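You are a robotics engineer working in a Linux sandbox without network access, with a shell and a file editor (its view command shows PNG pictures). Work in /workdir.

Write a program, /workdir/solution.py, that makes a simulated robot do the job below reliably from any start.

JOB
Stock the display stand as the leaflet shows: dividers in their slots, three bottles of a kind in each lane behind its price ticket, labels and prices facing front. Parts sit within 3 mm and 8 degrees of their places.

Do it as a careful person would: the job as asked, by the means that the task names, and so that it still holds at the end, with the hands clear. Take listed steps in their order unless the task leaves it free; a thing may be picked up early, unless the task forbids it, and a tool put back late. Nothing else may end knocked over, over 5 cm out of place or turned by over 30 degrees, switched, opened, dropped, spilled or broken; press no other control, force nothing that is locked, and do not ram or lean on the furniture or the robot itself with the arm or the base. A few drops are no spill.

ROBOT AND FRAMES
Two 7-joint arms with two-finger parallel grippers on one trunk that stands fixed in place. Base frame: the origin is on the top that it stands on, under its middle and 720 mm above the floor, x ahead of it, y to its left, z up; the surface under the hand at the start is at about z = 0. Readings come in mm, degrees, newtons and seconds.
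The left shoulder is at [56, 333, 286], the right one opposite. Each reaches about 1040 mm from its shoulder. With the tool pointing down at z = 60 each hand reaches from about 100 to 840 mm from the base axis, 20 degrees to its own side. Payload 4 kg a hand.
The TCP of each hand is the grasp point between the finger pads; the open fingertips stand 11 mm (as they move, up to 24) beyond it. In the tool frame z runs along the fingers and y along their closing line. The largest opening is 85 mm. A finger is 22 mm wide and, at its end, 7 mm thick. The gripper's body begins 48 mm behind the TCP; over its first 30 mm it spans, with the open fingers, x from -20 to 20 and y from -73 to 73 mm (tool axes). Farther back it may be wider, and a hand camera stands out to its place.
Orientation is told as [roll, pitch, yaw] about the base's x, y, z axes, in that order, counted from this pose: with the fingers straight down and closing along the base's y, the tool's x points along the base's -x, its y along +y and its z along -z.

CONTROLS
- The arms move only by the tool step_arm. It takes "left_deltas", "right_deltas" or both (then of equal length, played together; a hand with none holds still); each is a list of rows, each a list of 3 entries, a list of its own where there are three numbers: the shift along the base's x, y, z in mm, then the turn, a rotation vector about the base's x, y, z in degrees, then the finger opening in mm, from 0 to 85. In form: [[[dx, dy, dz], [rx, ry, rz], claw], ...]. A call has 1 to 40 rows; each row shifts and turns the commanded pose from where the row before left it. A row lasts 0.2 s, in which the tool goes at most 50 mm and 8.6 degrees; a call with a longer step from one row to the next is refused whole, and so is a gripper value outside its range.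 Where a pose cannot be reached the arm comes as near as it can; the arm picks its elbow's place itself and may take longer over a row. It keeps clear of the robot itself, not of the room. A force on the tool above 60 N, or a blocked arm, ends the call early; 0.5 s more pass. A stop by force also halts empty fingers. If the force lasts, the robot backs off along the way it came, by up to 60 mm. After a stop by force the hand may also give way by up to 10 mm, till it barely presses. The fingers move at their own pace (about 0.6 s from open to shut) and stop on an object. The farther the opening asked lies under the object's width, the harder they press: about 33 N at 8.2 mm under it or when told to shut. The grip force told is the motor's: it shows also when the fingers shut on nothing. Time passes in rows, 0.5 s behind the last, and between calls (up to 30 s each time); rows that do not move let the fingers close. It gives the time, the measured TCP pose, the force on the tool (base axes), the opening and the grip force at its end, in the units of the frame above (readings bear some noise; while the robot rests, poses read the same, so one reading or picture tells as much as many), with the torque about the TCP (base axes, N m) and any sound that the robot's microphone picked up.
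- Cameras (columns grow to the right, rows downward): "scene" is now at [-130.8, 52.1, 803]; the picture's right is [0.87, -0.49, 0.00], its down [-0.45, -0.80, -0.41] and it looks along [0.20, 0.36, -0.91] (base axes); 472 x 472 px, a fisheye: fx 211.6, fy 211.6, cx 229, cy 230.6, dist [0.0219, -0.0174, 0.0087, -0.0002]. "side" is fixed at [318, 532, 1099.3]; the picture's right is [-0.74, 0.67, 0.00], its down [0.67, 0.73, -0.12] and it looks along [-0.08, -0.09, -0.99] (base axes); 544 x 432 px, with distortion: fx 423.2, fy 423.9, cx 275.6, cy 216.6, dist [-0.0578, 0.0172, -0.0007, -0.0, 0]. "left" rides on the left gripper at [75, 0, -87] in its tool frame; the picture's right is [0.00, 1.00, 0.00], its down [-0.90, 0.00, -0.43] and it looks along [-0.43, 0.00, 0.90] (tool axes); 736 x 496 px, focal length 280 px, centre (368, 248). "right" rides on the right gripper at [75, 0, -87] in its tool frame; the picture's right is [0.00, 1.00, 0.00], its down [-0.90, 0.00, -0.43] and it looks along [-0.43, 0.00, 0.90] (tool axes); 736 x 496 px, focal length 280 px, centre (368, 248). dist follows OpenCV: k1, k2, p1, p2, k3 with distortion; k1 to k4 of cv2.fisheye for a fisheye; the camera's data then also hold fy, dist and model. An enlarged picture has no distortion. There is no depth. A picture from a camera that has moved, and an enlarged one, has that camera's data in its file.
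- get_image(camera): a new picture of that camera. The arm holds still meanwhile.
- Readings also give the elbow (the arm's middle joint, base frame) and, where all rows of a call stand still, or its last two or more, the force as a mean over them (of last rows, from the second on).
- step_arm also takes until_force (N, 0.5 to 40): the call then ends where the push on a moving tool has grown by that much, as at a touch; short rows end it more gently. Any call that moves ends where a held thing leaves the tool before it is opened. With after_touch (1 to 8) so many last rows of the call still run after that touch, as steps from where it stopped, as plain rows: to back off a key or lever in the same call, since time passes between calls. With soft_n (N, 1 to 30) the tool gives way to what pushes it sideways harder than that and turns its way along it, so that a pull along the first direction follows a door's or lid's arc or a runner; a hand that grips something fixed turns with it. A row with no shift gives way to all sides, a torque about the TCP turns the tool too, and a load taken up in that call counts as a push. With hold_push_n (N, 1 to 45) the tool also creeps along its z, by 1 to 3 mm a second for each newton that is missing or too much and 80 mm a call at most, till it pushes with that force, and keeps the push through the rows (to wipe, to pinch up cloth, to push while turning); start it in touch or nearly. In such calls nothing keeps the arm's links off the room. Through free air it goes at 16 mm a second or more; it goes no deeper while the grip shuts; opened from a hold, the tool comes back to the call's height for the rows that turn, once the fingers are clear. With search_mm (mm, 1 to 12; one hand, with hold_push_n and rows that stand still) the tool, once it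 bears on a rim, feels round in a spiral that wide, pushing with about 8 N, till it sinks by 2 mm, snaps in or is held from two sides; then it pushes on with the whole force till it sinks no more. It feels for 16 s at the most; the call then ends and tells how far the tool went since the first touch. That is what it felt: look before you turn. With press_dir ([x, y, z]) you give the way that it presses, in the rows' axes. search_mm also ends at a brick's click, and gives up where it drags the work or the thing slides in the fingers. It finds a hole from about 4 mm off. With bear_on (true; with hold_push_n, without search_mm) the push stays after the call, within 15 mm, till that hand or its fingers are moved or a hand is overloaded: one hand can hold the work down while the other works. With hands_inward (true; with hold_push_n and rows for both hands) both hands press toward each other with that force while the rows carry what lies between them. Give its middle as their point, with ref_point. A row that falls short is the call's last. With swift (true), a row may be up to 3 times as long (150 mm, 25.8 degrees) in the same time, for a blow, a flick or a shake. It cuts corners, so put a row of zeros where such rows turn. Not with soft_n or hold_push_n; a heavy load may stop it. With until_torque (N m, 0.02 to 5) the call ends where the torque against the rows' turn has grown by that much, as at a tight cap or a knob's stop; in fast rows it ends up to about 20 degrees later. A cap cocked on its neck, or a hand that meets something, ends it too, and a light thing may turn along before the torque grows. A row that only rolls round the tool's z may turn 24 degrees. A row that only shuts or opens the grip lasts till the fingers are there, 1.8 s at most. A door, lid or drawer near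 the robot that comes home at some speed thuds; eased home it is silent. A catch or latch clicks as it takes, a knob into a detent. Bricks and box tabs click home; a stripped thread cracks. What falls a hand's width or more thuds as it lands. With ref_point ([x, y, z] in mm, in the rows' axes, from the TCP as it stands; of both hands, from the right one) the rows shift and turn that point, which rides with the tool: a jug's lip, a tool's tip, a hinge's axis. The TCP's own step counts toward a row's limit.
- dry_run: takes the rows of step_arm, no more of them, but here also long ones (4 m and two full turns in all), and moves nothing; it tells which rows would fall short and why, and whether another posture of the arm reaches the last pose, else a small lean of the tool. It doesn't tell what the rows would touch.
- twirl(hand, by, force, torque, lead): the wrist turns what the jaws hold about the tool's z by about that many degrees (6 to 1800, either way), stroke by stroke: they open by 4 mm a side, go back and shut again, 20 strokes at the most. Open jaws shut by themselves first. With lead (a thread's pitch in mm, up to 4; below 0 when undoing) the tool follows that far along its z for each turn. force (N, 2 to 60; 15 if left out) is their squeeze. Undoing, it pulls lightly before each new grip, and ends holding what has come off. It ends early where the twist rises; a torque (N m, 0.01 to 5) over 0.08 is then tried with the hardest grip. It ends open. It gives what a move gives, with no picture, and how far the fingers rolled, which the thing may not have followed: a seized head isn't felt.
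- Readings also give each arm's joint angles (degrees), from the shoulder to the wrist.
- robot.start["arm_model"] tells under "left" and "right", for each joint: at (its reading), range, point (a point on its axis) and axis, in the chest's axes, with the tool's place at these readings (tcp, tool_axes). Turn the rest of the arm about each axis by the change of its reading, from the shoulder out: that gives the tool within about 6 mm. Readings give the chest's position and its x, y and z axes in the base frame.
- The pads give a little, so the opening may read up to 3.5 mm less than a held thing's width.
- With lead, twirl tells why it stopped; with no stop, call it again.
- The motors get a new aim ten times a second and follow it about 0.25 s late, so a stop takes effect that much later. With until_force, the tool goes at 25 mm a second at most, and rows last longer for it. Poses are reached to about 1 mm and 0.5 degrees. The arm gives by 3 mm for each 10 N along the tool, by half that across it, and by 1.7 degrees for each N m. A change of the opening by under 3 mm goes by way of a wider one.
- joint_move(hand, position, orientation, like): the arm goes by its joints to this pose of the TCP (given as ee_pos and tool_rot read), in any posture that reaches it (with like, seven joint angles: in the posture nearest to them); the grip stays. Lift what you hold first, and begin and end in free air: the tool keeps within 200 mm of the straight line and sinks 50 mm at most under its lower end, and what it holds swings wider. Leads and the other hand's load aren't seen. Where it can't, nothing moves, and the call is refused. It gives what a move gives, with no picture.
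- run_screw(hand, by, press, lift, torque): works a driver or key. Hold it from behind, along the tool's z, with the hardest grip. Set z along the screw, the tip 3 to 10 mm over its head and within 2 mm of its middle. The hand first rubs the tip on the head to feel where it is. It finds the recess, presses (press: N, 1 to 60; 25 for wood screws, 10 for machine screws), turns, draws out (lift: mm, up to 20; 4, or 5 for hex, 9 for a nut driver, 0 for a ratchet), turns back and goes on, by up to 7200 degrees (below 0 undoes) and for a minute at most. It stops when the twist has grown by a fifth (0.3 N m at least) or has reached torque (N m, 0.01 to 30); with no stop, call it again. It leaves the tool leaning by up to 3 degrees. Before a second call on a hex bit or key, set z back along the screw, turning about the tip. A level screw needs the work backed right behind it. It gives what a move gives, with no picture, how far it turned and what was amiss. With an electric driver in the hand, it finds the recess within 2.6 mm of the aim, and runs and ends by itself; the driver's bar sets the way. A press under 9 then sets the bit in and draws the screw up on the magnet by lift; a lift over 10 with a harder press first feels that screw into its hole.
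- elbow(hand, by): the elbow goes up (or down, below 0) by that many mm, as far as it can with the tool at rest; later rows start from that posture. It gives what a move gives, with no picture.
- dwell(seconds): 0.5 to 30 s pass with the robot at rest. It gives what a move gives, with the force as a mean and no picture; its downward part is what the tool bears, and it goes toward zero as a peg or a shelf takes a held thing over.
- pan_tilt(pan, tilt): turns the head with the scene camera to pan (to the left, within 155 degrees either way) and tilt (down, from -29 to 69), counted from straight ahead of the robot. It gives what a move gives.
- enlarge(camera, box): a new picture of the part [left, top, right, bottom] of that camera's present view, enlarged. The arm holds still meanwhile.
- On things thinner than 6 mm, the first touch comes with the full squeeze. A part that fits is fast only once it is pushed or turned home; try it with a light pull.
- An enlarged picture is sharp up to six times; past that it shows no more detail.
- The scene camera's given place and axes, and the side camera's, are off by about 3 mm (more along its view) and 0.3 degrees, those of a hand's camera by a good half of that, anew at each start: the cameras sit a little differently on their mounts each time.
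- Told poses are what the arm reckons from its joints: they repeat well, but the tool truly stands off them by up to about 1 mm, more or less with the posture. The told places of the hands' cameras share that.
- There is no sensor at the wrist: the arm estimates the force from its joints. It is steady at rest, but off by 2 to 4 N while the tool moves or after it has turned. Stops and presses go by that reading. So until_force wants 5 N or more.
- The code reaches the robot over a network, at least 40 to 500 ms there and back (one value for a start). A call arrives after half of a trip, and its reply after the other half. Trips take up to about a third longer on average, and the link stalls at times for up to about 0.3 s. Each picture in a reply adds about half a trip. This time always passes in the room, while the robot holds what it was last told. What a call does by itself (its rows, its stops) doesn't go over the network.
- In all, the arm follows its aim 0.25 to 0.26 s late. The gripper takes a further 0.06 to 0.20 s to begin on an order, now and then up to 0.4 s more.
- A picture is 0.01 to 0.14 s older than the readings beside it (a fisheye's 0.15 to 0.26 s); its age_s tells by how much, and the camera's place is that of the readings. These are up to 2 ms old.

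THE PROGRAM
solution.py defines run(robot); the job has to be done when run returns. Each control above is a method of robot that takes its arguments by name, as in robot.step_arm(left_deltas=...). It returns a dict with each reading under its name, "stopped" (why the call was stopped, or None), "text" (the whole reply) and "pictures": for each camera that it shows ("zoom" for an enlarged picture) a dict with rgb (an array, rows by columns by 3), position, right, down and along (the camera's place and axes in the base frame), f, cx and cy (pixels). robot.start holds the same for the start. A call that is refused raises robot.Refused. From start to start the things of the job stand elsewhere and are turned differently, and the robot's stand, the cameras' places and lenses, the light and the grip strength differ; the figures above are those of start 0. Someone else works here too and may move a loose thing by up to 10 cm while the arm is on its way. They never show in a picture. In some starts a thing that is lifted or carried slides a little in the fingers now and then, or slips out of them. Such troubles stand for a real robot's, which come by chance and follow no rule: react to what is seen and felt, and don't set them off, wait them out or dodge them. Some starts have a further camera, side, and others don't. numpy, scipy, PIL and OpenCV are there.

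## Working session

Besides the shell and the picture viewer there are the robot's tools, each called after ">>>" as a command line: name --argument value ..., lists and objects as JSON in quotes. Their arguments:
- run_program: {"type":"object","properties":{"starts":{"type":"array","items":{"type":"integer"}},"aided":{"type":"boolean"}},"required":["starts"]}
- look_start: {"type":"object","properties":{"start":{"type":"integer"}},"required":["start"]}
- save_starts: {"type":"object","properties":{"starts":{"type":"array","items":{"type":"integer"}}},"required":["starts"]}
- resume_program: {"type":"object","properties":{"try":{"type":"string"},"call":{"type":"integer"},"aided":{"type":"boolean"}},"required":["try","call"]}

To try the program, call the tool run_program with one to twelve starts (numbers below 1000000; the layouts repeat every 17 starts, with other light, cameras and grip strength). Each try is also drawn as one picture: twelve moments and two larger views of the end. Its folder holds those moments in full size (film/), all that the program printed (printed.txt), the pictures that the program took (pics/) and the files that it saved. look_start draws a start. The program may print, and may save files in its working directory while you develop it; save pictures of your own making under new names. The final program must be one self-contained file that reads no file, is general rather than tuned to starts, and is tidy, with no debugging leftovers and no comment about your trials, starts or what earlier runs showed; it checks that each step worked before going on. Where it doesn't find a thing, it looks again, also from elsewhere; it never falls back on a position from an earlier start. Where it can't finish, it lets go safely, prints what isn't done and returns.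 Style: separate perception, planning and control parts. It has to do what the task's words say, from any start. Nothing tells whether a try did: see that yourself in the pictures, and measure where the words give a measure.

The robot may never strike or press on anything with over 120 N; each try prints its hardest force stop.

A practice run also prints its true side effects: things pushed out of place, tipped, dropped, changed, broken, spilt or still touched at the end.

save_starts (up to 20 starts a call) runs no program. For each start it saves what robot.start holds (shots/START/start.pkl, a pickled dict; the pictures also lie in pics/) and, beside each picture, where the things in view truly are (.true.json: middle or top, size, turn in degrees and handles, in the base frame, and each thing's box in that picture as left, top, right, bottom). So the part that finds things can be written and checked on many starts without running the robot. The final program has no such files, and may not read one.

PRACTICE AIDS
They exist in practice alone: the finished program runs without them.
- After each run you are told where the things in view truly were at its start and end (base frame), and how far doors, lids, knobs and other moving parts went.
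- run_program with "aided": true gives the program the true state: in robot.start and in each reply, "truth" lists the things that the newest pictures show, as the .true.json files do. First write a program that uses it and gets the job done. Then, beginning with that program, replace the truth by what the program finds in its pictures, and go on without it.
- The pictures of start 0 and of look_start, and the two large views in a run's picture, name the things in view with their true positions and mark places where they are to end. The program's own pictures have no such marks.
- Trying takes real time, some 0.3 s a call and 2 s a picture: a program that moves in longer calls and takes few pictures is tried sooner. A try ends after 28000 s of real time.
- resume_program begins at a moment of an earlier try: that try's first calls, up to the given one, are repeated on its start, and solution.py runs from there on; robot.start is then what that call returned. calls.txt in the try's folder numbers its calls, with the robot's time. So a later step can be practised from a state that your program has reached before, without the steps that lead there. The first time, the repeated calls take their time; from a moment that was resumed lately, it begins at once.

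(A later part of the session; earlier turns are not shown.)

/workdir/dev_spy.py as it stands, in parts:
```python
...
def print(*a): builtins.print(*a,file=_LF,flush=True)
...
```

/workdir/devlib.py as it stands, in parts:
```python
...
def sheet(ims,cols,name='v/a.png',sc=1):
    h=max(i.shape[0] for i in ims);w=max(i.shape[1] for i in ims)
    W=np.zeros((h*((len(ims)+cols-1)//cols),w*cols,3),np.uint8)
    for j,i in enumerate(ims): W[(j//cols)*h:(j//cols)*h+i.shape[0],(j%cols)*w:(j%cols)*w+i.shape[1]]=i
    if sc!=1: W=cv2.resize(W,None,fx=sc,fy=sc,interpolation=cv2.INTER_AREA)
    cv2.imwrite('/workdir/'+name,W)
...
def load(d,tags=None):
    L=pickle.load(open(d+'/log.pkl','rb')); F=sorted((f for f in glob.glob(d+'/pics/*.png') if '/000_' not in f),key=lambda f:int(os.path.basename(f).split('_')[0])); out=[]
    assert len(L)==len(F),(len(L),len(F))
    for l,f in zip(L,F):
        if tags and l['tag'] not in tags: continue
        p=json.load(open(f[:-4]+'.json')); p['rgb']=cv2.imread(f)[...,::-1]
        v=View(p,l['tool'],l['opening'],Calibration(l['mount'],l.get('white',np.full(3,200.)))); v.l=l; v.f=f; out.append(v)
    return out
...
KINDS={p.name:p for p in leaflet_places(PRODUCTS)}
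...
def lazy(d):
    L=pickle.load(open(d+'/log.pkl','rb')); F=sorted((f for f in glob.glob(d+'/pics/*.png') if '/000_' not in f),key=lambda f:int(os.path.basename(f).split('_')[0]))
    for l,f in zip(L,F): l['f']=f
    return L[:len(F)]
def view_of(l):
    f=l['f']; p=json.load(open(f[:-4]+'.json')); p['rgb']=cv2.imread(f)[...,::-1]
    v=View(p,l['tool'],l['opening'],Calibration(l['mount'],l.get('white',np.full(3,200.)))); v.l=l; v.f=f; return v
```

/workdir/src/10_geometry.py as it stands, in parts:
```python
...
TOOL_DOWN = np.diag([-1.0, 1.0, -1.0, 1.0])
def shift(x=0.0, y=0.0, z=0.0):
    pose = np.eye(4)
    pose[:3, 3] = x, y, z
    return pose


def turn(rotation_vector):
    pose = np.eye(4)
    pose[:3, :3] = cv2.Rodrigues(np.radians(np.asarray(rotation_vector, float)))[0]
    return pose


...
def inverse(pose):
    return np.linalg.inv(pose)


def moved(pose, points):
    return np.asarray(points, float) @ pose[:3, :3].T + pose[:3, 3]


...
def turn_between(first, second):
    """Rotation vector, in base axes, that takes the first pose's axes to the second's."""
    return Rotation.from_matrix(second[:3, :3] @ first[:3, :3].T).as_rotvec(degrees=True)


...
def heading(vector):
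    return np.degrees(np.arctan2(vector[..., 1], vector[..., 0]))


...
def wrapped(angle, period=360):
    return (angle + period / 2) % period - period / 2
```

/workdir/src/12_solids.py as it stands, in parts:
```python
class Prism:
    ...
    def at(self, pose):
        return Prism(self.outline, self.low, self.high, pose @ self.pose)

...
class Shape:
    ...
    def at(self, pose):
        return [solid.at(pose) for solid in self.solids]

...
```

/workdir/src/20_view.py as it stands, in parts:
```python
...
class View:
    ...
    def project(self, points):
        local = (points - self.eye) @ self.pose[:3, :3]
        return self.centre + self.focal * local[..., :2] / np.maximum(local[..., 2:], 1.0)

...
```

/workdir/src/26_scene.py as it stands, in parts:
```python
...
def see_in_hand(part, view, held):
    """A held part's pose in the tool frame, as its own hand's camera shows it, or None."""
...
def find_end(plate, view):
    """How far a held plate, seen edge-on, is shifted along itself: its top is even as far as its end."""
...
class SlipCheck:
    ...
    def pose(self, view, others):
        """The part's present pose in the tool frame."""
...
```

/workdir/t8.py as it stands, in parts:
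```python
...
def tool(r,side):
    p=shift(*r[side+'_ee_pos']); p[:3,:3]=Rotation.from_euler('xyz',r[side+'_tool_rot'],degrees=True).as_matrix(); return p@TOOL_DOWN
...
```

```bash
cd /workdir && cat > t19.py <<'EOF'
exec(open('devlib.py').read())
for d in sorted(glob.glob('runs/011_start*'))+sorted(glob.glob('runs/009_start*')):
    L=lazy(d); first=None
    for i,l in enumerate(L):
        if not l['load']: first=None; continue
        name=l['load'][0]; part=KINDS[name].at(l['tool']@l['load'][1])
        T=[t for t in l['truth'] if name.split()[-1] in t['name']]
        if not T: continue
        t=min(T,key=lambda t:np.linalg.norm(t['centre']-part.middle))
        if np.linalg.norm(t['centre']-part.middle)>30: continue
        if first is None: first=l['load'][1]
        p0=KINDS[name].at(l['tool']@first)
        e=moved(inverse(l['tool']),t['centre'])-moved(inverse(l['tool']),p0.middle)
        dy=wrapped(t['yaw']-heading(p0.pose[:3,0]),90 if name=='divider' else 360)
        if np.linalg.norm(e)>2.5 or abs(dy)>3 or abs(t['tilt']-p0.tilt)>2: print(d[5:],l['n'],l['tag'],name,e.round(1),'yaw %.0f tilt %.0f/%.0f'%(dy,p0.tilt,t['tilt']),l['opening'])
print(t)
EOF
python3 t19.py | cut -c1-150; grep -B12 -A3 "slipped out" runs/011_start13/log.txt | cut -c1-220
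```

```text
011_start0 79 insert/_check_load divider [ 2.   0.9 -2.1] yaw -0 tilt 0/0 4.2
011_start0 80 insert/_check_load divider [ 2.   0.9 -2.1] yaw -0 tilt 0/0 4.2
011_start0 244 insert/_check_load lutein ticket [-1.1  0.8  5. ] yaw -0 tilt 0/0 1.9
011_start0 245 insert/_check_load lutein ticket [-1.1  0.8  5. ] yaw -0 tilt 0/0 1.9
011_start0 248 insert/_check_load lutein ticket [-1.   0.5  4.7] yaw -0 tilt 0/1 1.9
011_start0 249 insert/_check_load lutein ticket [-1.   0.5  4.7] yaw -0 tilt 0/1 1.9
011_start0 255 set_down/_check_load lutein ticket [-1.3  1.2  4.7] yaw -0 tilt 1/1 1.9
011_start0 256 set_down/_check_load lutein ticket [-1.3  1.2  4.7] yaw -0 tilt 1/1 1.9
011_start0 514 insert/_check_load fish oil bottle [ 1.5  0.4 -0. ] yaw -3 tilt 0/0 39.5
011_start0 517 insert/_check_load fish oil bottle [0.9 0.8 0.2] yaw -3 tilt 2/2 39.5
011_start0 592 take iron bottle [ 0.2 -0.   0. ] yaw 136 tilt 0/0 46.0
011_start0 596 insert/_check_load iron bottle [-0.1 -0.2  0.2] yaw 136 tilt 0/0 46.0
011_start0 599 insert/_check_load iron bottle [ 0.2 -0.5  0.5] yaw 136 tilt 0/0 46.0
011_start0 678 take iron bottle [-1.1  0.2  0.6] yaw -119 tilt 0/0 46.0
011_start0 682 insert/_check_load iron bottle [-1.   0.9  0.9] yaw -119 tilt 0/1 46.0
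011_start0 685 insert/_check_load iron bottle [-1.   0.9  1. ] yaw -119 tilt 0/0 46.0
011_start13 188 insert/_check_load iron ticket [2.2 0.6 3.3] yaw -0 tilt 0/0 2.1
011_start13 189 insert/_check_load iron ticket [2.2 0.6 3.3] yaw -0 tilt 0/0 2.1
011_start13 192 insert/_check_load iron ticket [2.7 0.6 4. ] yaw 0 tilt 1/1 2.1
011_start13 193 insert/_check_load iron ticket [2.5 0.6 3. ] yaw 0 tilt 1/1 2.1
011_start13 200 insert/_check_load iron ticket [2.5 0.9 2.6] yaw -0 tilt 1/1 2.1
011_start13 201 insert/_check_load iron ticket [2.5 0.9 2.6] yaw -0 tilt 1/1 2.1
011_start13 206 insert/_check_load iron ticket [1.7 1.3 4.1] yaw -0 tilt 2/3 2.1
011_start13 207 insert/_check_load iron ticket [1.7 1.3 4.1] yaw -0 tilt 2/3 2.1
011_start13 472 take iron bottle [-0.5  0.3  0.8] yaw -65 tilt 0/0 46.4
011_start13 476 insert/_check_load iron bottle [ 0.3 -0.3  1.2] yaw -65 tilt 0/0 46.4
011_start13 479 insert/_check_load iron bottle [ 0.1 -0.4  0.9] yaw -66 tilt 0/0 46.4
011_start13 604 insert/_check_load fish oil bottle [ 1.4  0.9 -0.3] yaw 4 tilt 0/1 39.9
011_start13 607 insert/_check_load fish oil bottle [ 0.8  0.2 -0.7] yaw 4 tilt 0/0 39.9
011_start13 818 take lutein bottle [1.3 0.2 0.3] yaw -99 tilt 0/0 40.7
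011_start4 517 take fish oil bottle [-0.3  0.1  0.2] yaw 7 tilt 0/0 40.1
011_start4 521 insert/_check_load fish oil bottle [-1.3 -0.2  0.3] yaw 7 tilt 0/0 39.5
011_start4 525 insert/_check_load fish oil bottle [-0.6  0.3 -0.7] yaw 7 tilt 9/9 39.5
011_start4 599 take fish oil bottle [-0.4  0.4  0.3] yaw 17 tilt 0/0 40.1
011_start4 603 insert/_check_load fish oil bottle [-0.2 -0.  -0. ] yaw 17 tilt 0/0 40.1
011_start4 606 insert/_check_load fish oil bottle [-0.3 -0.1  0.9] yaw 17 tilt 0/0 40.1
011_start7 265 insert/_check_load lutein ticket [ 0.4 -0.4 -3.4] yaw 0 tilt 2/10 1.9
011_start7 266 insert/_check_load lutein ticket [ 0.4 -0.4 -3.4] yaw 0 tilt 2/10 1.9
011_start7 486 take iron bottle [-0.   0.3  0.4] yaw 77 tilt 0/0 45.9
011_start7 490 insert/_check_load iron bottle [-0.4 -0.4  1.3] yaw 77 tilt 0/0 45.9
011_start7 493 insert/_check_load iron bottle [ 0.8 -0.   1.1] yaw 78 tilt 0/0 45.9
011_start7 594 take iron bottle [-0.5 -0.   0.1] yaw 79 tilt 0/0 46.5
011_start7 598 insert/_check_load iron bottle [-1.7  0.3  0.7] yaw 79 tilt 0/0 46.5
011_start7 601 insert/_check_load iron bottle [-1.9  0.8  0.6] yaw 79 tilt 0/0 46.5
011_start7 726 set_down/_check_load fish oil bottle [-0.5  0.3 -0.1] yaw 1 tilt 1/4 40.0
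009_start0 222 insert/_look_at_load divider [ 2.7  0.3 -0.6] yaw 1 tilt 0/1 4.2
009_start0 246 take/_look_at_load divider [ 0.4  0.2 -3.3] yaw 0 tilt 2/2 4.2
009_start0 250 insert/_look_at_load divider [ 0.4 -0.1 -3.5] yaw 0 tilt 0/0 4.2
009_start0 251 insert divider [ 0.4 -0.1 -3.5] yaw 0 tilt 0/0 4.2
009_start0 254 insert/_look_at_load divider [-0.   0.2 -3.7] yaw -0 tilt 1/1 4.2
009_start0 255 insert divider [-0.   0.2 -3.7] yaw -0 tilt 1/1 4.2
009_start0 341 take/_look_at_load divider [-1.2  0.2 -3.4] yaw -0 tilt 0/0 4.2
009_start0 345 insert/_look_at_load divider [-1.7 -0.4 -3.8] yaw -0 tilt 0/1 4.2
009_start0 346 insert divider [-1.7 -0.4 -3.8] yaw -0 tilt 0/1 4.2
009_start0 349 insert/_look_at_load divider [-2.  -0.5 -3.1] yaw -0 tilt 0/0 4.2
009_start0 350 insert divider [-2.  -0.5 -3.1] yaw -0 tilt 0/0 4.2
009_start0 598 insert/_look_at_load iron ticket [-0.9  1.1  4.1] yaw -0 tilt 0/1 1.9
009_start0 599 insert iron ticket [-1.5  1.2  2.8] yaw -0 tilt 0/1 1.9
009_start0 602 insert/_look_at_load iron ticket [-0.3  1.1  3.9] yaw 0 tilt 0/1 1.9
009_start0 603 insert iron ticket [0.  1.1 3. ] yaw 0 tilt 0/1 1.9
009_start0 741 take/_look_at_load divider [ 1.   0.1 -4.3] yaw -0 tilt 0/0 4.2
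009_start0 745 insert/_look_at_load divider [ 0.4  0.2 -4.3] yaw -0 tilt 0/0 4.2
009_start0 746 insert divider [ 0.4  0.2 -4.3] yaw -0 tilt 0/0 4.2
009_start0 749 insert/_look_at_load divider [ 0.8 -0.4 -4. ] yaw 0 tilt 0/0 4.2
009_start0 750 insert divider [ 0.8 -0.4 -4. ] yaw 0 tilt 0/0 4.2
009_start1 157 insert/_look_at_load divider [ 2.2  0.5 -1.3] yaw -0 tilt 0/0 4.0
009_start1 186 take/_look_at_load divider [-3.5  0.7 -1.3] yaw -0 tilt 1/0 4.0
009_start1 190 insert/_look_at_load divider [-4.1  0.2 -1.9] yaw -0 tilt 0/0 4.0
009_start1 191 insert divider [-4.1  0.2 -0.9] yaw -0 tilt 0/0 4.0
009_start1 194 insert/_look_at_load divider [-3.8  0.3 -1.9] yaw -0 tilt 1/1 4.0
009_start1 195 insert divider [-3.8  0.3 -1.9] yaw -0 tilt 1/1 4.0
009_start1 311 take/_look_at_load divider [ 0.5  0.4 -4.8] yaw -0 tilt 2/2 4.0
009_start1 315 insert/_look_at_load divider [ 0.2  0.4 -4.4] yaw -1 tilt 0/0 4.0
009_start1 316 insert divider [ 0.2  0.4 -4.4] yaw -1 tilt 0/0 4.0
009_start1 319 insert/_look_at_load divider [ 0.4  0.8 -5.2] yaw -0 tilt 1/1 4.0
009_start1 320 insert divider [ 0.4  0.8 -6.2] yaw -0 tilt 1/1 4.0
009_start1 338 take/_look_at_load divider [ 2.3 -0.8  1.1] yaw -0 tilt 1/1 4.0
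009_start1 347 insert divider [ 2.3 -1.   0.5] yaw -0 tilt 0/0 4.0
009_start16 184 take/_look_at_load divider [-0.2 -0.2 -4.3] yaw 0 tilt 1/1 4.0
009_start16 188 insert/_look_at_load divider [ 0.7  0.4 -4.6] yaw -0 tilt 0/0 4.0
009_start16 189 insert divider [ 0.7  0.4 -4.6] yaw -0 tilt 0/0 4.0
009_start16 192 insert/_look_at_load divider [ 0.1  0.5 -5.2] yaw 0 tilt 0/0 4.0
009_start16 193 insert divider [ 0.1  0.5 -5.2] yaw 0 tilt 0/0 4.0
009_start16 218 take/_look_at_load divider [ 0.5 -0.2 -3.1] yaw -0 tilt 2/2 4.0
009_start16 222 insert/_look_at_load divider [ 1.  -0.1 -3.6] yaw -0 tilt 0/0 4.0
009_start16 223 insert divider [ 0.8 -0.1 -2.6] yaw -0 tilt 0/0 4.0
009_start16 226 insert/_look_at_load divider [ 1.3  0.  -3.6] yaw -0 tilt 0/0 4.0
009_start16 227 insert divider [ 0.4  0.1 -3.8] yaw -0 tilt 0/0 4.0
009_start16 252 take/_look_at_load divider [-0.1  0.3 -3.5] yaw -0 tilt 1/1 4.0
009_start16 256 insert/_look_at_load divider [ 0.2  0.2 -3.9] yaw -0 tilt 0/0 4.0
009_start16 257 insert divider [ 0.2  0.2 -3.9] yaw -0 tilt 0/0 4.0
009_start16 260 insert/_look_at_load divider [ 0.2  0.2 -4.3] yaw 0 tilt 0/0 4.0
009_start16 261 insert divider [ 0.2  0.2 -4.3] yaw 0 tilt 0/0 4.0
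009_start16 286 take/_look_at_load divider [ 0.1  0.4 -3.1] yaw -0 tilt 1/1 4.0
009_start16 290 insert/_look_at_load divider [ 0.1 -0.2 -3.3] yaw -0 tilt 0/0 4.0
009_start16 291 insert divider [ 0.1 -0.2 -3.3] yaw -0 tilt 0/0 4.0
009_start16 294 insert/_look_at_load divider [ 0.   0.4 -3.2] yaw -0 tilt 0/1 4.0
009_start16 295 insert divider [ 0.   0.4 -3.2] yaw -0 tilt 0/1 4.0
009_start16 331 hand_over/take/_look_at_load iron ticket [ 2.  -0.4  1.5] yaw 2 tilt 75/75 1.9
009_start16 381 take/_look_at_load lutein ticket [ 2.1 -0.5 -1.4] yaw 1 tilt 0/0 1.9
009_start16 478 insert/_look_at_load fish oil ticket [ 3.1  0.4 -0.3] yaw 0 tilt 1/1 1.9
009_start16 479 insert fish oil ticket [ 3.1  0.4 -0.3] yaw 0 tilt 1/1 1.9
009_start16 659 take/_look_at_load divider [ 2.8  0.3 -5.3] yaw -0 tilt 0/0 4.0
009_start16 663 insert/_look_at_load divider [ 2.9  0.4 -5.2] yaw 0 tilt 0/0 4.0
009_start16 664 insert divider [ 2.9  0.4 -5.2] yaw 0 tilt 0/0 4.0
009_start16 665 set_down/_look_at_load divider [ 2.9  0.4 -5.2] yaw 0 tilt 0/0 4.0
009_start16 666 set_down divider [ 2.9  0.4 -5.2] yaw 0 tilt 0/0 4.0
009_start16 781 take/_look_at_load divider [ 2.4 -0.4 -7.4] yaw -0 tilt 0/0 4.0
009_start16 785 insert/_look_at_load divider [ 1.8  0.4 -8.2] yaw -0 tilt 2/2 4.0
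009_start16 786 insert divider [ 1.8  0.4 -8.2] yaw -0 tilt 2/2 4.0
009_start16 787 set_down/_look_at_load divider [ 1.8  0.4 -8.2] yaw -0 tilt 2/2 4.0
009_start16 788 set_down divider [ 1.8  0.4 -8.2] yaw -0 tilt 2/2 4.0
{'name': 'lane divider', 'centre': [692.0, -707.0, 120.0], 'size': [4.0, 189.0, 44.0], 'yaw': -174.0, 'tilt': 2, 'foot_top_z': [96.0, 143.0]}
   release [799 1430s cpu101] [ 0.47 -0.62  0.56] [0.4, 0.7, 0.5]
== [801 1433s cpu101] lutein bottle 11
   can_take True right lutein bottle [273. 172.  65.] g85 w41 lean0 direct twist 15.8
   measure True lutein bottle 1 [-1.8  0.2 -0. ] sup 0.85 terr [-1.9 -0.5 -0.3] yaw 98 tilt 0/0
   label -92.2 0.10
   measure True lutein bottle 2 [0.4 0.7 0.5] sup 0.76 terr [-1.4  0.2  0.2] yaw 98 tilt 0/0
   label -127.4 0.19
   measure True lutein bottle 3 [0.2 0.1 0.3] sup 0.63 terr [-1.2  0.3  0.5] yaw 98 tilt 0/0
   label -127.7 0.12
   measure True lutein bottle 1 [ 0.2 -0.2 -0.2] sup 0.84 terr [-0.9  0.1  0.3] yaw 98 tilt 0/0
   in hand [-0.1 -0.3  0.8 -0.  -0.   0. ] sup 0.64 w 40.7 terr [-1.  -0.8  0.3] yaw 99 tilt 0/0
   ! 819 ['stopped in row 4 (right hand): the held thing left the tool; the commanded pose is now the measured one']
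Setback: the lutein bottle slipped out of the right hand
   jm 823 right [-88.0, 14.6, 3.0, 75.9, -0.7, 89.6, -18.7]
Not done: lutein bottle, fish oil bottle.
END [823 1475s cpu102]
```

```bash
cd /workdir && cat > lg.sh <<'EOF'
#!/bin/bash
# lg.sh run place_index [occurrence]
awk -v k=$2 -v n=${3:-1} '/^== /{on=0; if($NF==k){c++; if(c==n) on=1}} on' runs/$1/log.txt | grep -v "^   jm" | sed -E 's/the force on the tool changed by as much as was asked.*/touch/; s/ +/ /g' | cut -c1-${W:-170}
EOF
chmod +x lg.sh; ./lg.sh 011_start13 4; ./lg.sh 011_start7 5; ./lg.sh 011_start0 5 | head -24
```

```text
== [170 320s cpu34] iron ticket 4
 can_take True left iron ticket [ 187. -192. 29.] g18 w2 lean10 direct twist 3.9
 measure True iron ticket 1 [ 0.2 1. -0.2] sup 0.79 terr [0.3 2.1 0.2] yaw 1 tilt 0/0
 measure True iron ticket 2 [ 1.3 0.2 -0.4] sup 0.80 terr [ 1.5 2.3 -0.2] yaw 1 tilt 0/0
 in hand [-0. -0.4 0. 0.1 -0. -1. ] sup 0.84 w 2.1 terr [-1.5 0.8 3.7] yaw 0 tilt 0/0
 end 4.0
 stand [ 1.3 2.7 0.6 0. 0.1 -0. ] sup 0.92 n574
 in hand [ 0. -0.5 -0. -0.2 0. -0.5] sup 0.82 w 2.1 terr [2.1 0.4 3.4] yaw -0 tilt 1/1
 end -0.4
 stand [-0.1 -0.3 0.6 0. 0. 0. ] sup 0.85 n421
 ! 195 ["stopped in row 6 (left hand): touch
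 ! 196 ["stopped in row 6 (left hand): touch
 ! 197 ["stopped in row 3 (left hand): touch
 ! 198 ['the left tool went since the first touch: [0.0, 1.6, -0.3]']
 in hand [-0. -0.4 0. -0.7 -0. -0.1] sup 0.91 w 2.1 terr [1.8 0.7 3. ] yaw 0 tilt 1/1
 end -0.8
 stand [-1.7 1.4 0.4 0. 0. -1.1] sup 0.81 n341
 ! 203 ["stopped in row 3 (left hand): touch
 ! 204 ['the left tool went since the first touch: [2.8, -3.3, -11.0]', 'stopped in row 1 (left hand): it sank and bears again, or is held from two sides; the commanded p
 in hand [-0. -0.5 -0. 0.7 -0. -0.6] sup 0.86 w 2.1 terr [2. 1. 4.3] yaw 0 tilt 2/3
 end 2.1
 stand [ 0.3 0.2 0.7 0. 0. -0.1] sup 0.85 n370
 ! 209 ["stopped in row 5 (left hand): touch
 ! 210 ["stopped in row 3 (left hand): touch
 ! 211 ['the left tool went since the first touch: [2.6, 0.8, -4.0]']
 release [211 429s cpu35] [ 1.62 -0.47 6.18] [0.1, 1.2, 7.9]
== [239 510s cpu63] lutein ticket 5
 can_take True left lutein ticket [ 95. 223. 29.] g15 w2 lean40 direct twist 3.6
 measure True lutein ticket 1 [ 0.9 -0.7 -0.1] sup 0.61 terr [ 1.5 -0.3 -0. ] yaw 2 tilt 0/0
 measure True lutein ticket 2 [-2.1 0.7 -0.4] sup 0.87 terr [-0.6 0.4 -0.5] yaw 1 tilt 0/0
 in hand [-0. 0.2 -0. -0.1 0. 0.6] sup 0.93 w 1.9 terr [ 0.5 1.3 -0.3] yaw -0 tilt 0/0
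 end -3.2
 stand [-0.1 0.4 0. -0. 0. -0.2] sup 0.88 n507
 in hand [ 0. 0.2 0. 0.5 -0. 0.2] sup 0.85 w 1.9 terr [ 1.1 4.7 -0.5] yaw -1 tilt 1/1
 end 0.4
 stand [-0.3 0.1 -0.5 -0. -0. 0.1] sup 0.76 n373
 ! 261 ["stopped in row 6 (left hand): touch
 ! 262 ["stopped in row 3 (left hand): touch
 ! 263 ['the left tool went since the first touch: [-0.8, 3.6, -5.2]']
 in hand [-0. 0.2 -0. 0.4 -0. 0.3] sup 0.92 w 1.9 terr [ 0.1 5.3 -2.5] yaw -0 tilt 2/10
 end -2.6
 stand [-0.4 -0.5 -0.6 -0. -0. -0. ] sup 0.82 n347
 ! 268 ["stopped in row 9 (left hand): touch
 ! 269 ["stopped in row 3 (left hand): touch
 ! 270 ['the left tool went since the first touch: [0.5, 1.3, -1.4]']
 release [270 585s cpu64] [-3.17 0.29 2.26] [-4.2, -0.4, 4.6]
== [229 392s cpu35] lutein ticket 5
 can_take True right lutein ticket [116. 170. 29.] g7 w2 lean10 direct twist 30.5
 measure True lutein ticket 1 [ 3. -1.1 -0.2] sup 0.83 terr [ 0.7 0.2 -0.1] yaw 1 tilt 0/0
 measure True lutein ticket 2 [-0.7 0.1 -0.7] sup 0.98 terr [-0. 0.3 -0.8] yaw 1 tilt 0/0
 in hand [-0. 0.3 -0. -0. -0. 0. ] sup 0.92 w 1.9 terr [-0.8 0.2 5.1] yaw 0 tilt 0/0
 end -1.2
 stand [-0. -0. 0.1 -0. -0. -0. ] sup 0.97 n542
 in hand [-0. 0.1 0. 0.4 0. 0.3] sup 0.95 w 1.9 terr [-0.5 1.3 4.8] yaw 0 tilt 0/1
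 end -0.2
 stand [-0.2 0. 0.1 -0. -0. -0.1] sup 0.90 n400
 ! 251 ["stopped in row 9 (right hand): touch
 ! 253 ['the right tool went since the first touch: [-1.0, 1.0, -0.3]']
Setback: the right arm stopped: out of reach
 in hand [ 0. 0.4 0. -0.3 0. 0.3] sup 0.89 w 1.9 terr [-1.3 1.8 4.8] yaw 0 tilt 1/1
 end 0.0
 ! 259 ["stopped in row 9 (right hand): touch
 ! 260 ["stopped in row 7 (right hand): touch
 ! 261 ["stopped in row 4 (right hand): touch
 release [261 450s cpu36] [-0.19 -0.05 5.9 ] [-0.7, 0.3, 0.9]
survey [299 529s cpu37]
INSPECT [308 544s cpu38] True 0.0/0 0.0/0 0.0/0 0.0/0 0.0/0 - - - - - - - - - - - 
 true 0.7/0 0.9/0 1.1/0 1.3/0 0.7/0 - - - - - - - - - - -
surveyed [308 544s cpu53] []
```

```bash
cd /workdir && cat > calls.py <<'EOF'
import pickle,sys,numpy as np
np.set_printoptions(suppress=True,precision=1,linewidth=200)
C=pickle.load(open('runs/%s/calls.pkl'%sys.argv[1],'rb'))
for n in range(int(sys.argv[2]),int(sys.argv[3])+1):
    k,kw,r=C[n-1]
    if k!='step_arm': continue
    s='left' if 'left_deltas' in kw else 'right'; rows=kw[s+'_deltas']
    print(n,'%.1f'%r['time_s'],s,len(rows),np.sum([x[0] for x in rows],0),'claw',rows[-1][2],'->',np.array(r[s+'_ee_pos']),np.array(r[s+'_tool_rot']),'F',np.array(r[s+'_contact_force']),'T',r[s+'_torque'],'w',r[s+'_width'],(r['stopped'] or '')[11:18])
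EOF
python3 calls.py 011_start0 247 261; echo; python3 calls.py 011_start7 256 271; echo;  python3 calls.py 011_start13 194 212
```

```text
247 414.6 right 9 [  0.3  -0.8 -42.1] claw 0.0 -> [195.4 352.9  86.2] [  0.2  10.5 -90.5] F [-0.3 -0.1  2. ] T [-0.01, -0.02, 0.04] w 1.9 
250 416.0 right 2 [ 1.6  0.5 -7.7] claw 0.0 -> [196.4 352.5  78.3] [  0.1  10.5 -90.5] F [ 0.5  1.4 -1.5] T [-0.17, 0.08, -0.04] w 1.9 
251 418.6 right 9 [  0.6   0.9 -16.5] claw 0.0 -> [196.4 353.7  67.6] [  0.7  10.6 -90.4] F [ 0.2 -2.5  0.8] T [0.15, 0.02, 0.07] w 1.9 row 9 (
252 419.8 right 3 [ 0.6 -0.3 -5.8] claw 0.0 -> [196.9 354.   67.3] [  0.5  10.4 -90.5] F [-2.2 -0.4  6.9] T [-0.46, 0.0, -0.09] w 1.9 
253 436.7 right 1 [0. 0. 0.] claw 0.0 -> [195.8 355.1  67.2] [  0.7  10.9 -91.1] F [ 0.1 -0.9  9.4] T [-0.24, 0.03, -0.03] w 1.9 
254 437.7 right 2 [ 0.  0. 12.] claw 0.0 -> [195.4 354.3  71.2] [  0.6  10.3 -90.6] F [ 1.8 -0.1  0.3] T [0.05, -0.19, -0.04] w 1.9 
257 441.1 right 8 [ -76.2 -189.4   60. ] claw 0.0 -> [117.3 165.8 131.8] [ -0.4  10.8 -72.3] F [-0.8  1.5  0.5] T [-0.23, -0.17, -0.01] w 1.9 
258 444.7 right 11 [  1.9  -0.9 -51.2] claw 0.0 -> [120.8 164.1  81.1] [ -0.2  10.4 -71.8] F [-0.7  0.1 -0.6] T [0.12, -0.08, 0.0] w 1.9 
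259 447.1 right 14 [ -1.6   0.8 -27.5] claw 0.0 -> [119.6 164.6  68.7] [ -0.2  10.4 -71.8] F [ 0.6 -0.3  0. ] T [0.03, 0.15, 0.03] w 1.9 row 9 (
260 449.1 right 8 [ -0.4   0.2 -15.1] claw 0.0 -> [119.4 165.5  61.4] [ -0.3  10.8 -72.1] F [ 1.4 -1.2  1.6] T [0.09, 0.19, -0.03] w 1.9 row 7 (
261 450.5 right 4 [-0.2 -0.7 -7.8] claw 0.0 -> [119.3 165.1  61.5] [ -0.6  10.5 -72.2] F [-0.7  0.3  0.9] T [-0.12, -0.05, -0.05] w 1.9 row 4 (

256 534.3 left 1 [-2.2 -2.3  0. ] claw 0.0 -> [268.7 353.  126.5] [ -0.6 -40.2  85.4] F [-1.1 -0.6 -0.8] T [0.12, -0.22, -0.1] w 1.9 
257 536.9 left 9 [  0.7  -0.5 -41.5] claw 0.0 -> [269.5 352.   85.5] [ -0.9 -39.9  85.6] F [-0.9  0.8  3.3] T [-0.33, 0.02, 0.11] w 1.9 
260 539.3 left 3 [  2.3   0.8 -10. ] claw 0.0 -> [271.8 352.7  74.6] [  0.7 -39.9  85.7] F [ 0.2  0.3 -2.4] T [0.25, -0.04, -0.04] w 1.9 
261 541.2 left 8 [  0.    0.1 -15.8] claw 0.0 -> [271.8 352.8  68.2] [  0.6 -39.8  85.2] F [0.8 0.3 1.7] T [-0.27, 0.0, 0.19] w 1.9 row 6 (
262 542.7 left 5 [ 0.  -0.  -9.4] claw 0.0 -> [271.8 352.8  67.9] [  0.6 -39.8  85.2] F [ 0.2 -1.1 -0.6] T [0.29, -0.05, -0.04] w 1.9 row 3 (
263 560.1 left 1 [0. 0. 0.] claw 0.0 -> [270.8 356.5  62.4] [ -0.4 -38.6  85.2] F [ 5.6 -3.8  4.5] T [0.57, 0.01, 0.11] w 1.9 
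264 561.3 left 2 [ 0.  0. 12.] claw 0.0 -> [268.9 357.6  72.8] [  0.1 -38.4  84.9] F [ 1.6 -1.  -2. ] T [0.44, 0.33, -0.01] w 1.9 
267 563.5 left 2 [ 2.2 -7.   2.6] claw 0.0 -> [270.8 350.9  76. ] [ -0.1 -40.   85.3] F [-1.6 -0.2  1.5] T [-0.23, -0.2, -0.07] w 1.9 
268 566.0 left 9 [  0.3  -0.3 -17.3] claw 0.0 -> [271.9 350.8  62.8] [  0.5 -39.8  85.5] F [0.4 0.1 1.4] T [-0.16, -0.06, -0.02] w 1.9 row 9 (
269 567.5 left 3 [-0.8 -0.2 -4.1] claw 0.0 -> [271.8 350.7  62.7] [  0.5 -39.7  85.5] F [-0.5  0.2 -1.3] T [0.14, -0.17, -0.1] w 1.9 row 3 (
270 585.0 left 1 [0. 0. 0.] claw 0.0 -> [271.9 352.3  61.1] [  0.5 -41.7  85.7] F [-4.2 -0.4  4.6] T [0.4, 0.09, -0.28] w 1.9 
271 587.0 left 1 [0. 0. 0.] claw 14.0 -> [271.7 352.2  61.2] [  0.6 -41.8  85.6] F [-0.2  0.  -1.8] T [0.25, -0.01, 0.03] w 13.9 

194 366.5 left 2 [ 1.   0.7 -8.8] claw 0.0 -> [200.1  79.3  79.9] [ -0.1 -10.  174.5] F [ 0.5 -1.   0.6] T [0.28, 0.05, -0.06] w 2.1 
195 368.4 left 9 [ -0.5   0.1 -17.2] claw 0.0 -> [200.5  78.6  73.9] [ -0.1  -9.7 174.6] F [ 3.9  0.8 -0.7] T [-0.27, 0.14, 0.09] w 2.1 row 6 (
196 370.5 left 6 [ -0.9   0.8 -11.2] claw 0.0 -> [200.6  78.9  66.9] [ -0.2  -9.7 174.8] F [ 2.8 -0.4  2.1] T [0.02, -0.22, 0.04] w 2.1 row 6 (
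197 372.0 left 3 [-1.   0.5 -4.2] claw 0.0 -> [200.5  79.2  66.9] [  0.   -9.6 175. ] F [3.7 0.3 0.4] T [-0.1, 0.05, 0.03] w 2.1 row 3 (
198 389.3 left 1 [0. 0. 0.] claw 0.0 -> [201.   80.5  66.3] [  1.  -10.7 175.2] F [ 6.1 -5.5  3.9] T [-0.13, 0.0, -0.05] w 2.1 
199 390.6 left 2 [ 0.  0. 12.] claw 0.0 -> [197.   82.8  74.8] [  0.2 -11.2 175. ] F [ 2.9 -3.6 -2.5] T [-0.04, 0.35, -0.27] w 2.1 
202 392.4 left 1 [ 0.  -0.4  4.4] claw 0.0 -> [196.   84.5  79.3] [ -1.1 -10.5 174.3] F [-1.8 -0.6  0.5] T [0.02, -0.37, 0.23] w 2.1 
203 393.8 left 9 [  1.   -2.1 -16.8] claw 0.0 -> [196.8  83.7  78.8] [ -1.  -10.5 174.3] F [0.1 0.8 0.8] T [-0.07, 0.18, 0.0] w 2.1 row 3 (
204 405.4 left 1 [0. 0. 0.] claw 0.0 -> [199.6  80.4  67.2] [ -1.5 -10.8 174.5] F [0.5 2.  0.9] T [-0.21, 0.24, 0.1] w 2.1 row 1 (
205 406.6 left 2 [ 0.  0. 12.] claw 0.0 -> [200.   80.3  80.1] [ -1.3 -11.2 174.4] F [0.  0.8 0.2] T [-0.23, 0.08, -0.12] w 2.1 
208 408.6 left 2 [-4.8  2.9 -0.6] claw 0.0 -> [194.5  83.2  78.3] [  0.6 -10.1 173.5] F [ 0.8  0.  -0.8] T [0.16, 0.14, 0.08] w 2.1 
209 410.4 left 8 [  0.7  -0.  -15.5] claw 0.0 -> [195.3  82.5  74. ] [  0.5 -10.1 173.5] F [-0.6  0.   1.4] T [0.09, -0.01, -0.1] w 2.1 row 5 (
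210 411.9 left 6 [ -0.1   0.7 -11.2] claw 0.0 -> [195.5  82.5  73.8] [  0.6 -10.4 173.4] F [-0.1  0.1  0.6] T [-0.02, -0.02, 0.03] w 2.1 row 3 (
211 429.3 left 1 [0. 0. 0.] claw 0.0 -> [198.1  83.2  69.7] [  1.7 -11.6 173.2] F [0.1 1.2 7.9] T [-0.12, 0.01, 0.02] w 2.1 
212 430.9 left 1 [0. 0. 0.] claw 14.0 -> [198.   83.4  69.7] [  1.7 -11.6 173.2] F [-1.2  1.2 -0.7] T [-0.24, -0.06, 0.01] w 14.1 
```

```bash
cd /workdir && cat > t20.py <<'EOF'
exec(open('devlib.py').read())
ims=[]
for d in sorted(glob.glob('runs/011_start*')):
    L=lazy(d); seen=False
    for l in L:
        if not l['load']: seen=False
        elif 'ticket' in l['load'][0] and 'zoom' in l['f'] and 'insert' in l['tag'] and not seen:
            seen=True; v=view_of(l); part=KINDS[l['load'][0]]; held=l['load'][1]
            now=see_in_hand(part,v,held); p=part.at(v.tool@now); e=find_end(p,v)
            side=np.sign(v.tool[:3,0]@p.pose[:3,0]); c=moved(p.pose,[side*30,0,42]); ray=moved(inverse(p.pose),c)-moved(inverse(p.pose),v.eye)
            im=np.clip(v.rgb[...,::-1]*1.2,0,255).astype(np.uint8).copy()
            for q,col in ((c,(0,0,255)),(moved(p.pose,[side*30+e,0,42]),(0,255,0)),(moved(p.pose,[side*30,0,0]),(255,0,0))):
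                u=v.project(q).astype(int); cv2.line(im,(u[0]+15,u[1]),(u[0]+40,u[1]),col,1)
            u=int(v.project(c)[0]); im=im[:,max(0,u-45):u+45]
            cv2.putText(im,'%s'%d[14:],(2,15),0,.5,(0,255,255)); ims.append(im)
            print(d,l['n'],part.name,'end %.1f slope %.2f'%(e*side,side*ray[0]/ray[2]))
sheet(ims,15)
EOF
python3 t20.py
```

```text
runs/011_start0 221 iron ticket end 0.4 slope 0.03
runs/011_start0 245 lutein ticket end 1.2 slope 0.23
runs/011_start0 327 lutein ticket end 0.9 slope 0.24
runs/011_start0 351 fish oil ticket end -1.3 slope 0.46
runs/011_start1 183 iron ticket end -1.1 slope 0.79
runs/011_start1 207 lutein ticket end -0.7 slope 0.82
runs/011_start1 233 fish oil ticket end -1.4 slope 0.50
runs/011_start13 189 iron ticket end 4.0 slope 0.79
runs/011_start13 229 lutein ticket end -0.4 slope 0.76
runs/011_start13 253 fish oil ticket end -0.3 slope 0.47
runs/011_start4 227 iron ticket end -1.3 slope 0.46
runs/011_start4 291 lutein ticket end -2.1 slope 1.94
runs/011_start4 324 fish oil ticket end 0.8 slope 0.24
runs/011_start7 231 iron ticket end -0.6 slope 0.50
runs/011_start7 255 lutein ticket end -3.2 slope 4.39
runs/011_start7 291 fish oil ticket end -0.8 slope 0.45
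```

View /workdir/v/a.png

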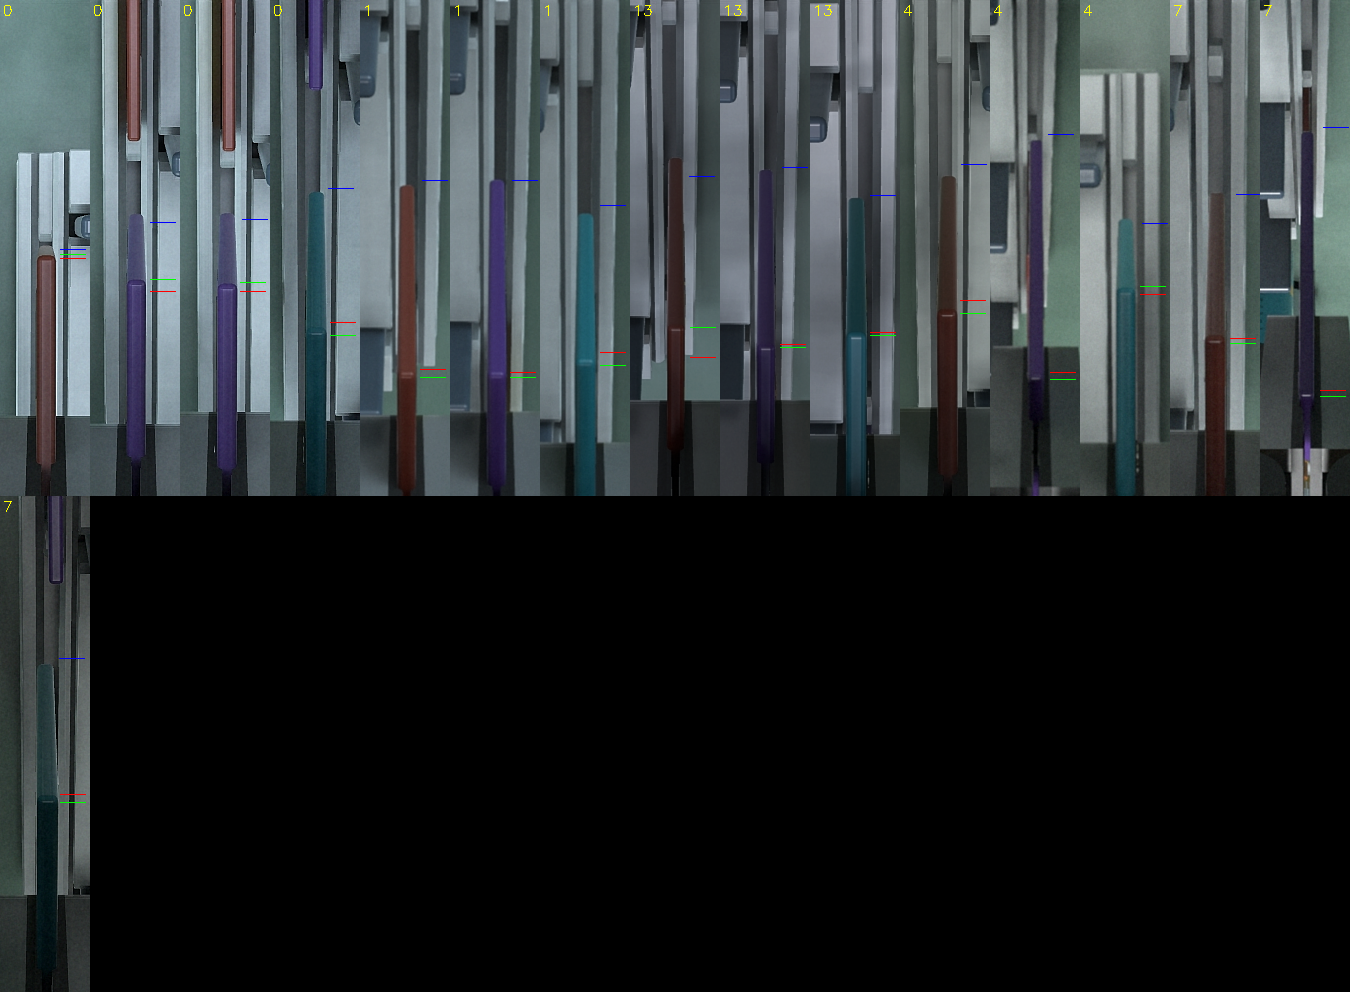

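```bash
cd /workdir && cat > t21.py <<'EOF'
exec(open('devlib.py').read())
def pose_of(r,s):
    P=shift(*r[s+'_ee_pos']); P[:3,:3]=Rotation.from_euler('xyz',r[s+'_tool_rot'],degrees=True).as_matrix(); return P@TOOL_DOWN
chains=[]
for d in sorted(glob.glob('runs/011_start*')):
    C=pickle.load(open(d+'/calls.pkl','rb')); last={}; cur={'left':[],'right':[]}
    for k,kw,r in C:
        if k=='joint_move': s=kw['hand']; chains.append(cur[s]); cur[s]=[]; last[s]=pose_of(r,s)
        if k=='step_arm':
            s='left' if 'left_deltas' in kw else 'right'; rows=kw[s+'_deltas']; P=pose_of(r,s)
            if s in last:
                E=last[s].copy()
                for a,b,_ in rows: p=E[:3,3]+a; E=turn(b)@E; E[:3,3]=p
                res=np.r_[(P-E)[:3,3],turn_between(E,P)]
            if r['stopped'] or s not in last or 'hold_push_n' in kw or abs(res).max()>5 or np.linalg.norm(r[s+'_contact_force'])>5: chains.append(cur[s]); cur[s]=[]
            else: cur[s].append((res,np.linalg.norm(rows[-1][0][:2]),'until_force' in kw,np.sum([x[0] for x in rows],0),len(rows)))
            last[s]=P
A=np.array([np.r_[a[0],b[0],a[1],b[1],b[2]] for c in chains for a,b in zip(c,c[1:])])
print(len(A),'std',A[:,6:12].std(0))
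for name,m in (('all',A[:,12]>=0),('after fast',A[:,12]>10),('after slow',A[:,12]<=10),('creep after fast',(A[:,12]>10)&(A[:,14]>0)),('creep after slow',(A[:,12]<=10)&(A[:,14]>0))):
    B=A[m]; print(name,len(B),'prev std',B[:,:6].std(0),'std',B[:,6:12].std(0),'slope',np.array([np.polyfit(B[:,i],B[:,6+i],1)[0] for i in range(6)]))
for g in (0,.3,.5,.7,.85,1):
    E=[]
    for c in chains:
        off=np.zeros(6)
        for res,v,creep,_,_ in c:
            e=res+off; off=g*e
            if creep: E.append(e)
    print(g,np.std(E,0),np.percentile(np.abs(E),98,0))
EOF
python3 t21.py
```

```text
1714 std [0.52 0.52 0.6  0.18 0.18 0.19]
all 1714 prev std [0.52 0.52 0.61 0.18 0.18 0.19] std [0.52 0.52 0.6  0.18 0.18 0.19] slope [-0.39 -0.32 -0.33 -0.17 -0.21 -0.36]
after fast 500 prev std [0.58 0.61 0.55 0.22 0.21 0.21] std [0.63 0.58 0.59 0.21 0.21 0.21] slope [-0.64 -0.45 -0.48 -0.12 -0.18 -0.47]
after slow 1214 prev std [0.49 0.47 0.64 0.16 0.16 0.17] std [0.47 0.49 0.61 0.17 0.17 0.18] slope [-0.24 -0.24 -0.28 -0.21 -0.24 -0.29]
creep after fast 78 prev std [0.66 0.67 0.54 0.22 0.19 0.21] std [0.56 0.52 0.58 0.16 0.17 0.16] slope [-0.51 -0.32 -0.45 -0.04 -0.4  -0.17]
creep after slow 383 prev std [0.53 0.46 0.61 0.17 0.19 0.2 ] std [0.5  0.43 0.61 0.17 0.17 0.19] slope [-0.29 -0.16 -0.29 -0.25 -0.25 -0.28]
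0 [0.51 0.46 0.64 0.17 0.17 0.19] [1.35 1.05 1.67 0.4  0.39 0.4 ]
0.3 [0.47 0.44 0.61 0.16 0.16 0.18] [1.2  1.01 1.62 0.36 0.36 0.38]
0.5 [0.48 0.45 0.61 0.16 0.16 0.17] [1.21 1.   1.57 0.37 0.35 0.38]
0.7 [0.51 0.48 0.63 0.17 0.16 0.17] [1.27 1.06 1.67 0.4  0.38 0.37]
0.85 [0.59 0.55 0.68 0.2  0.19 0.18] [1.47 1.31 1.74 0.5  0.43 0.4 ]
1 [1.02 1.02 1.35 0.44 0.51 0.24] [2.78 3.2  4.07 1.2  1.57 0.56]
```

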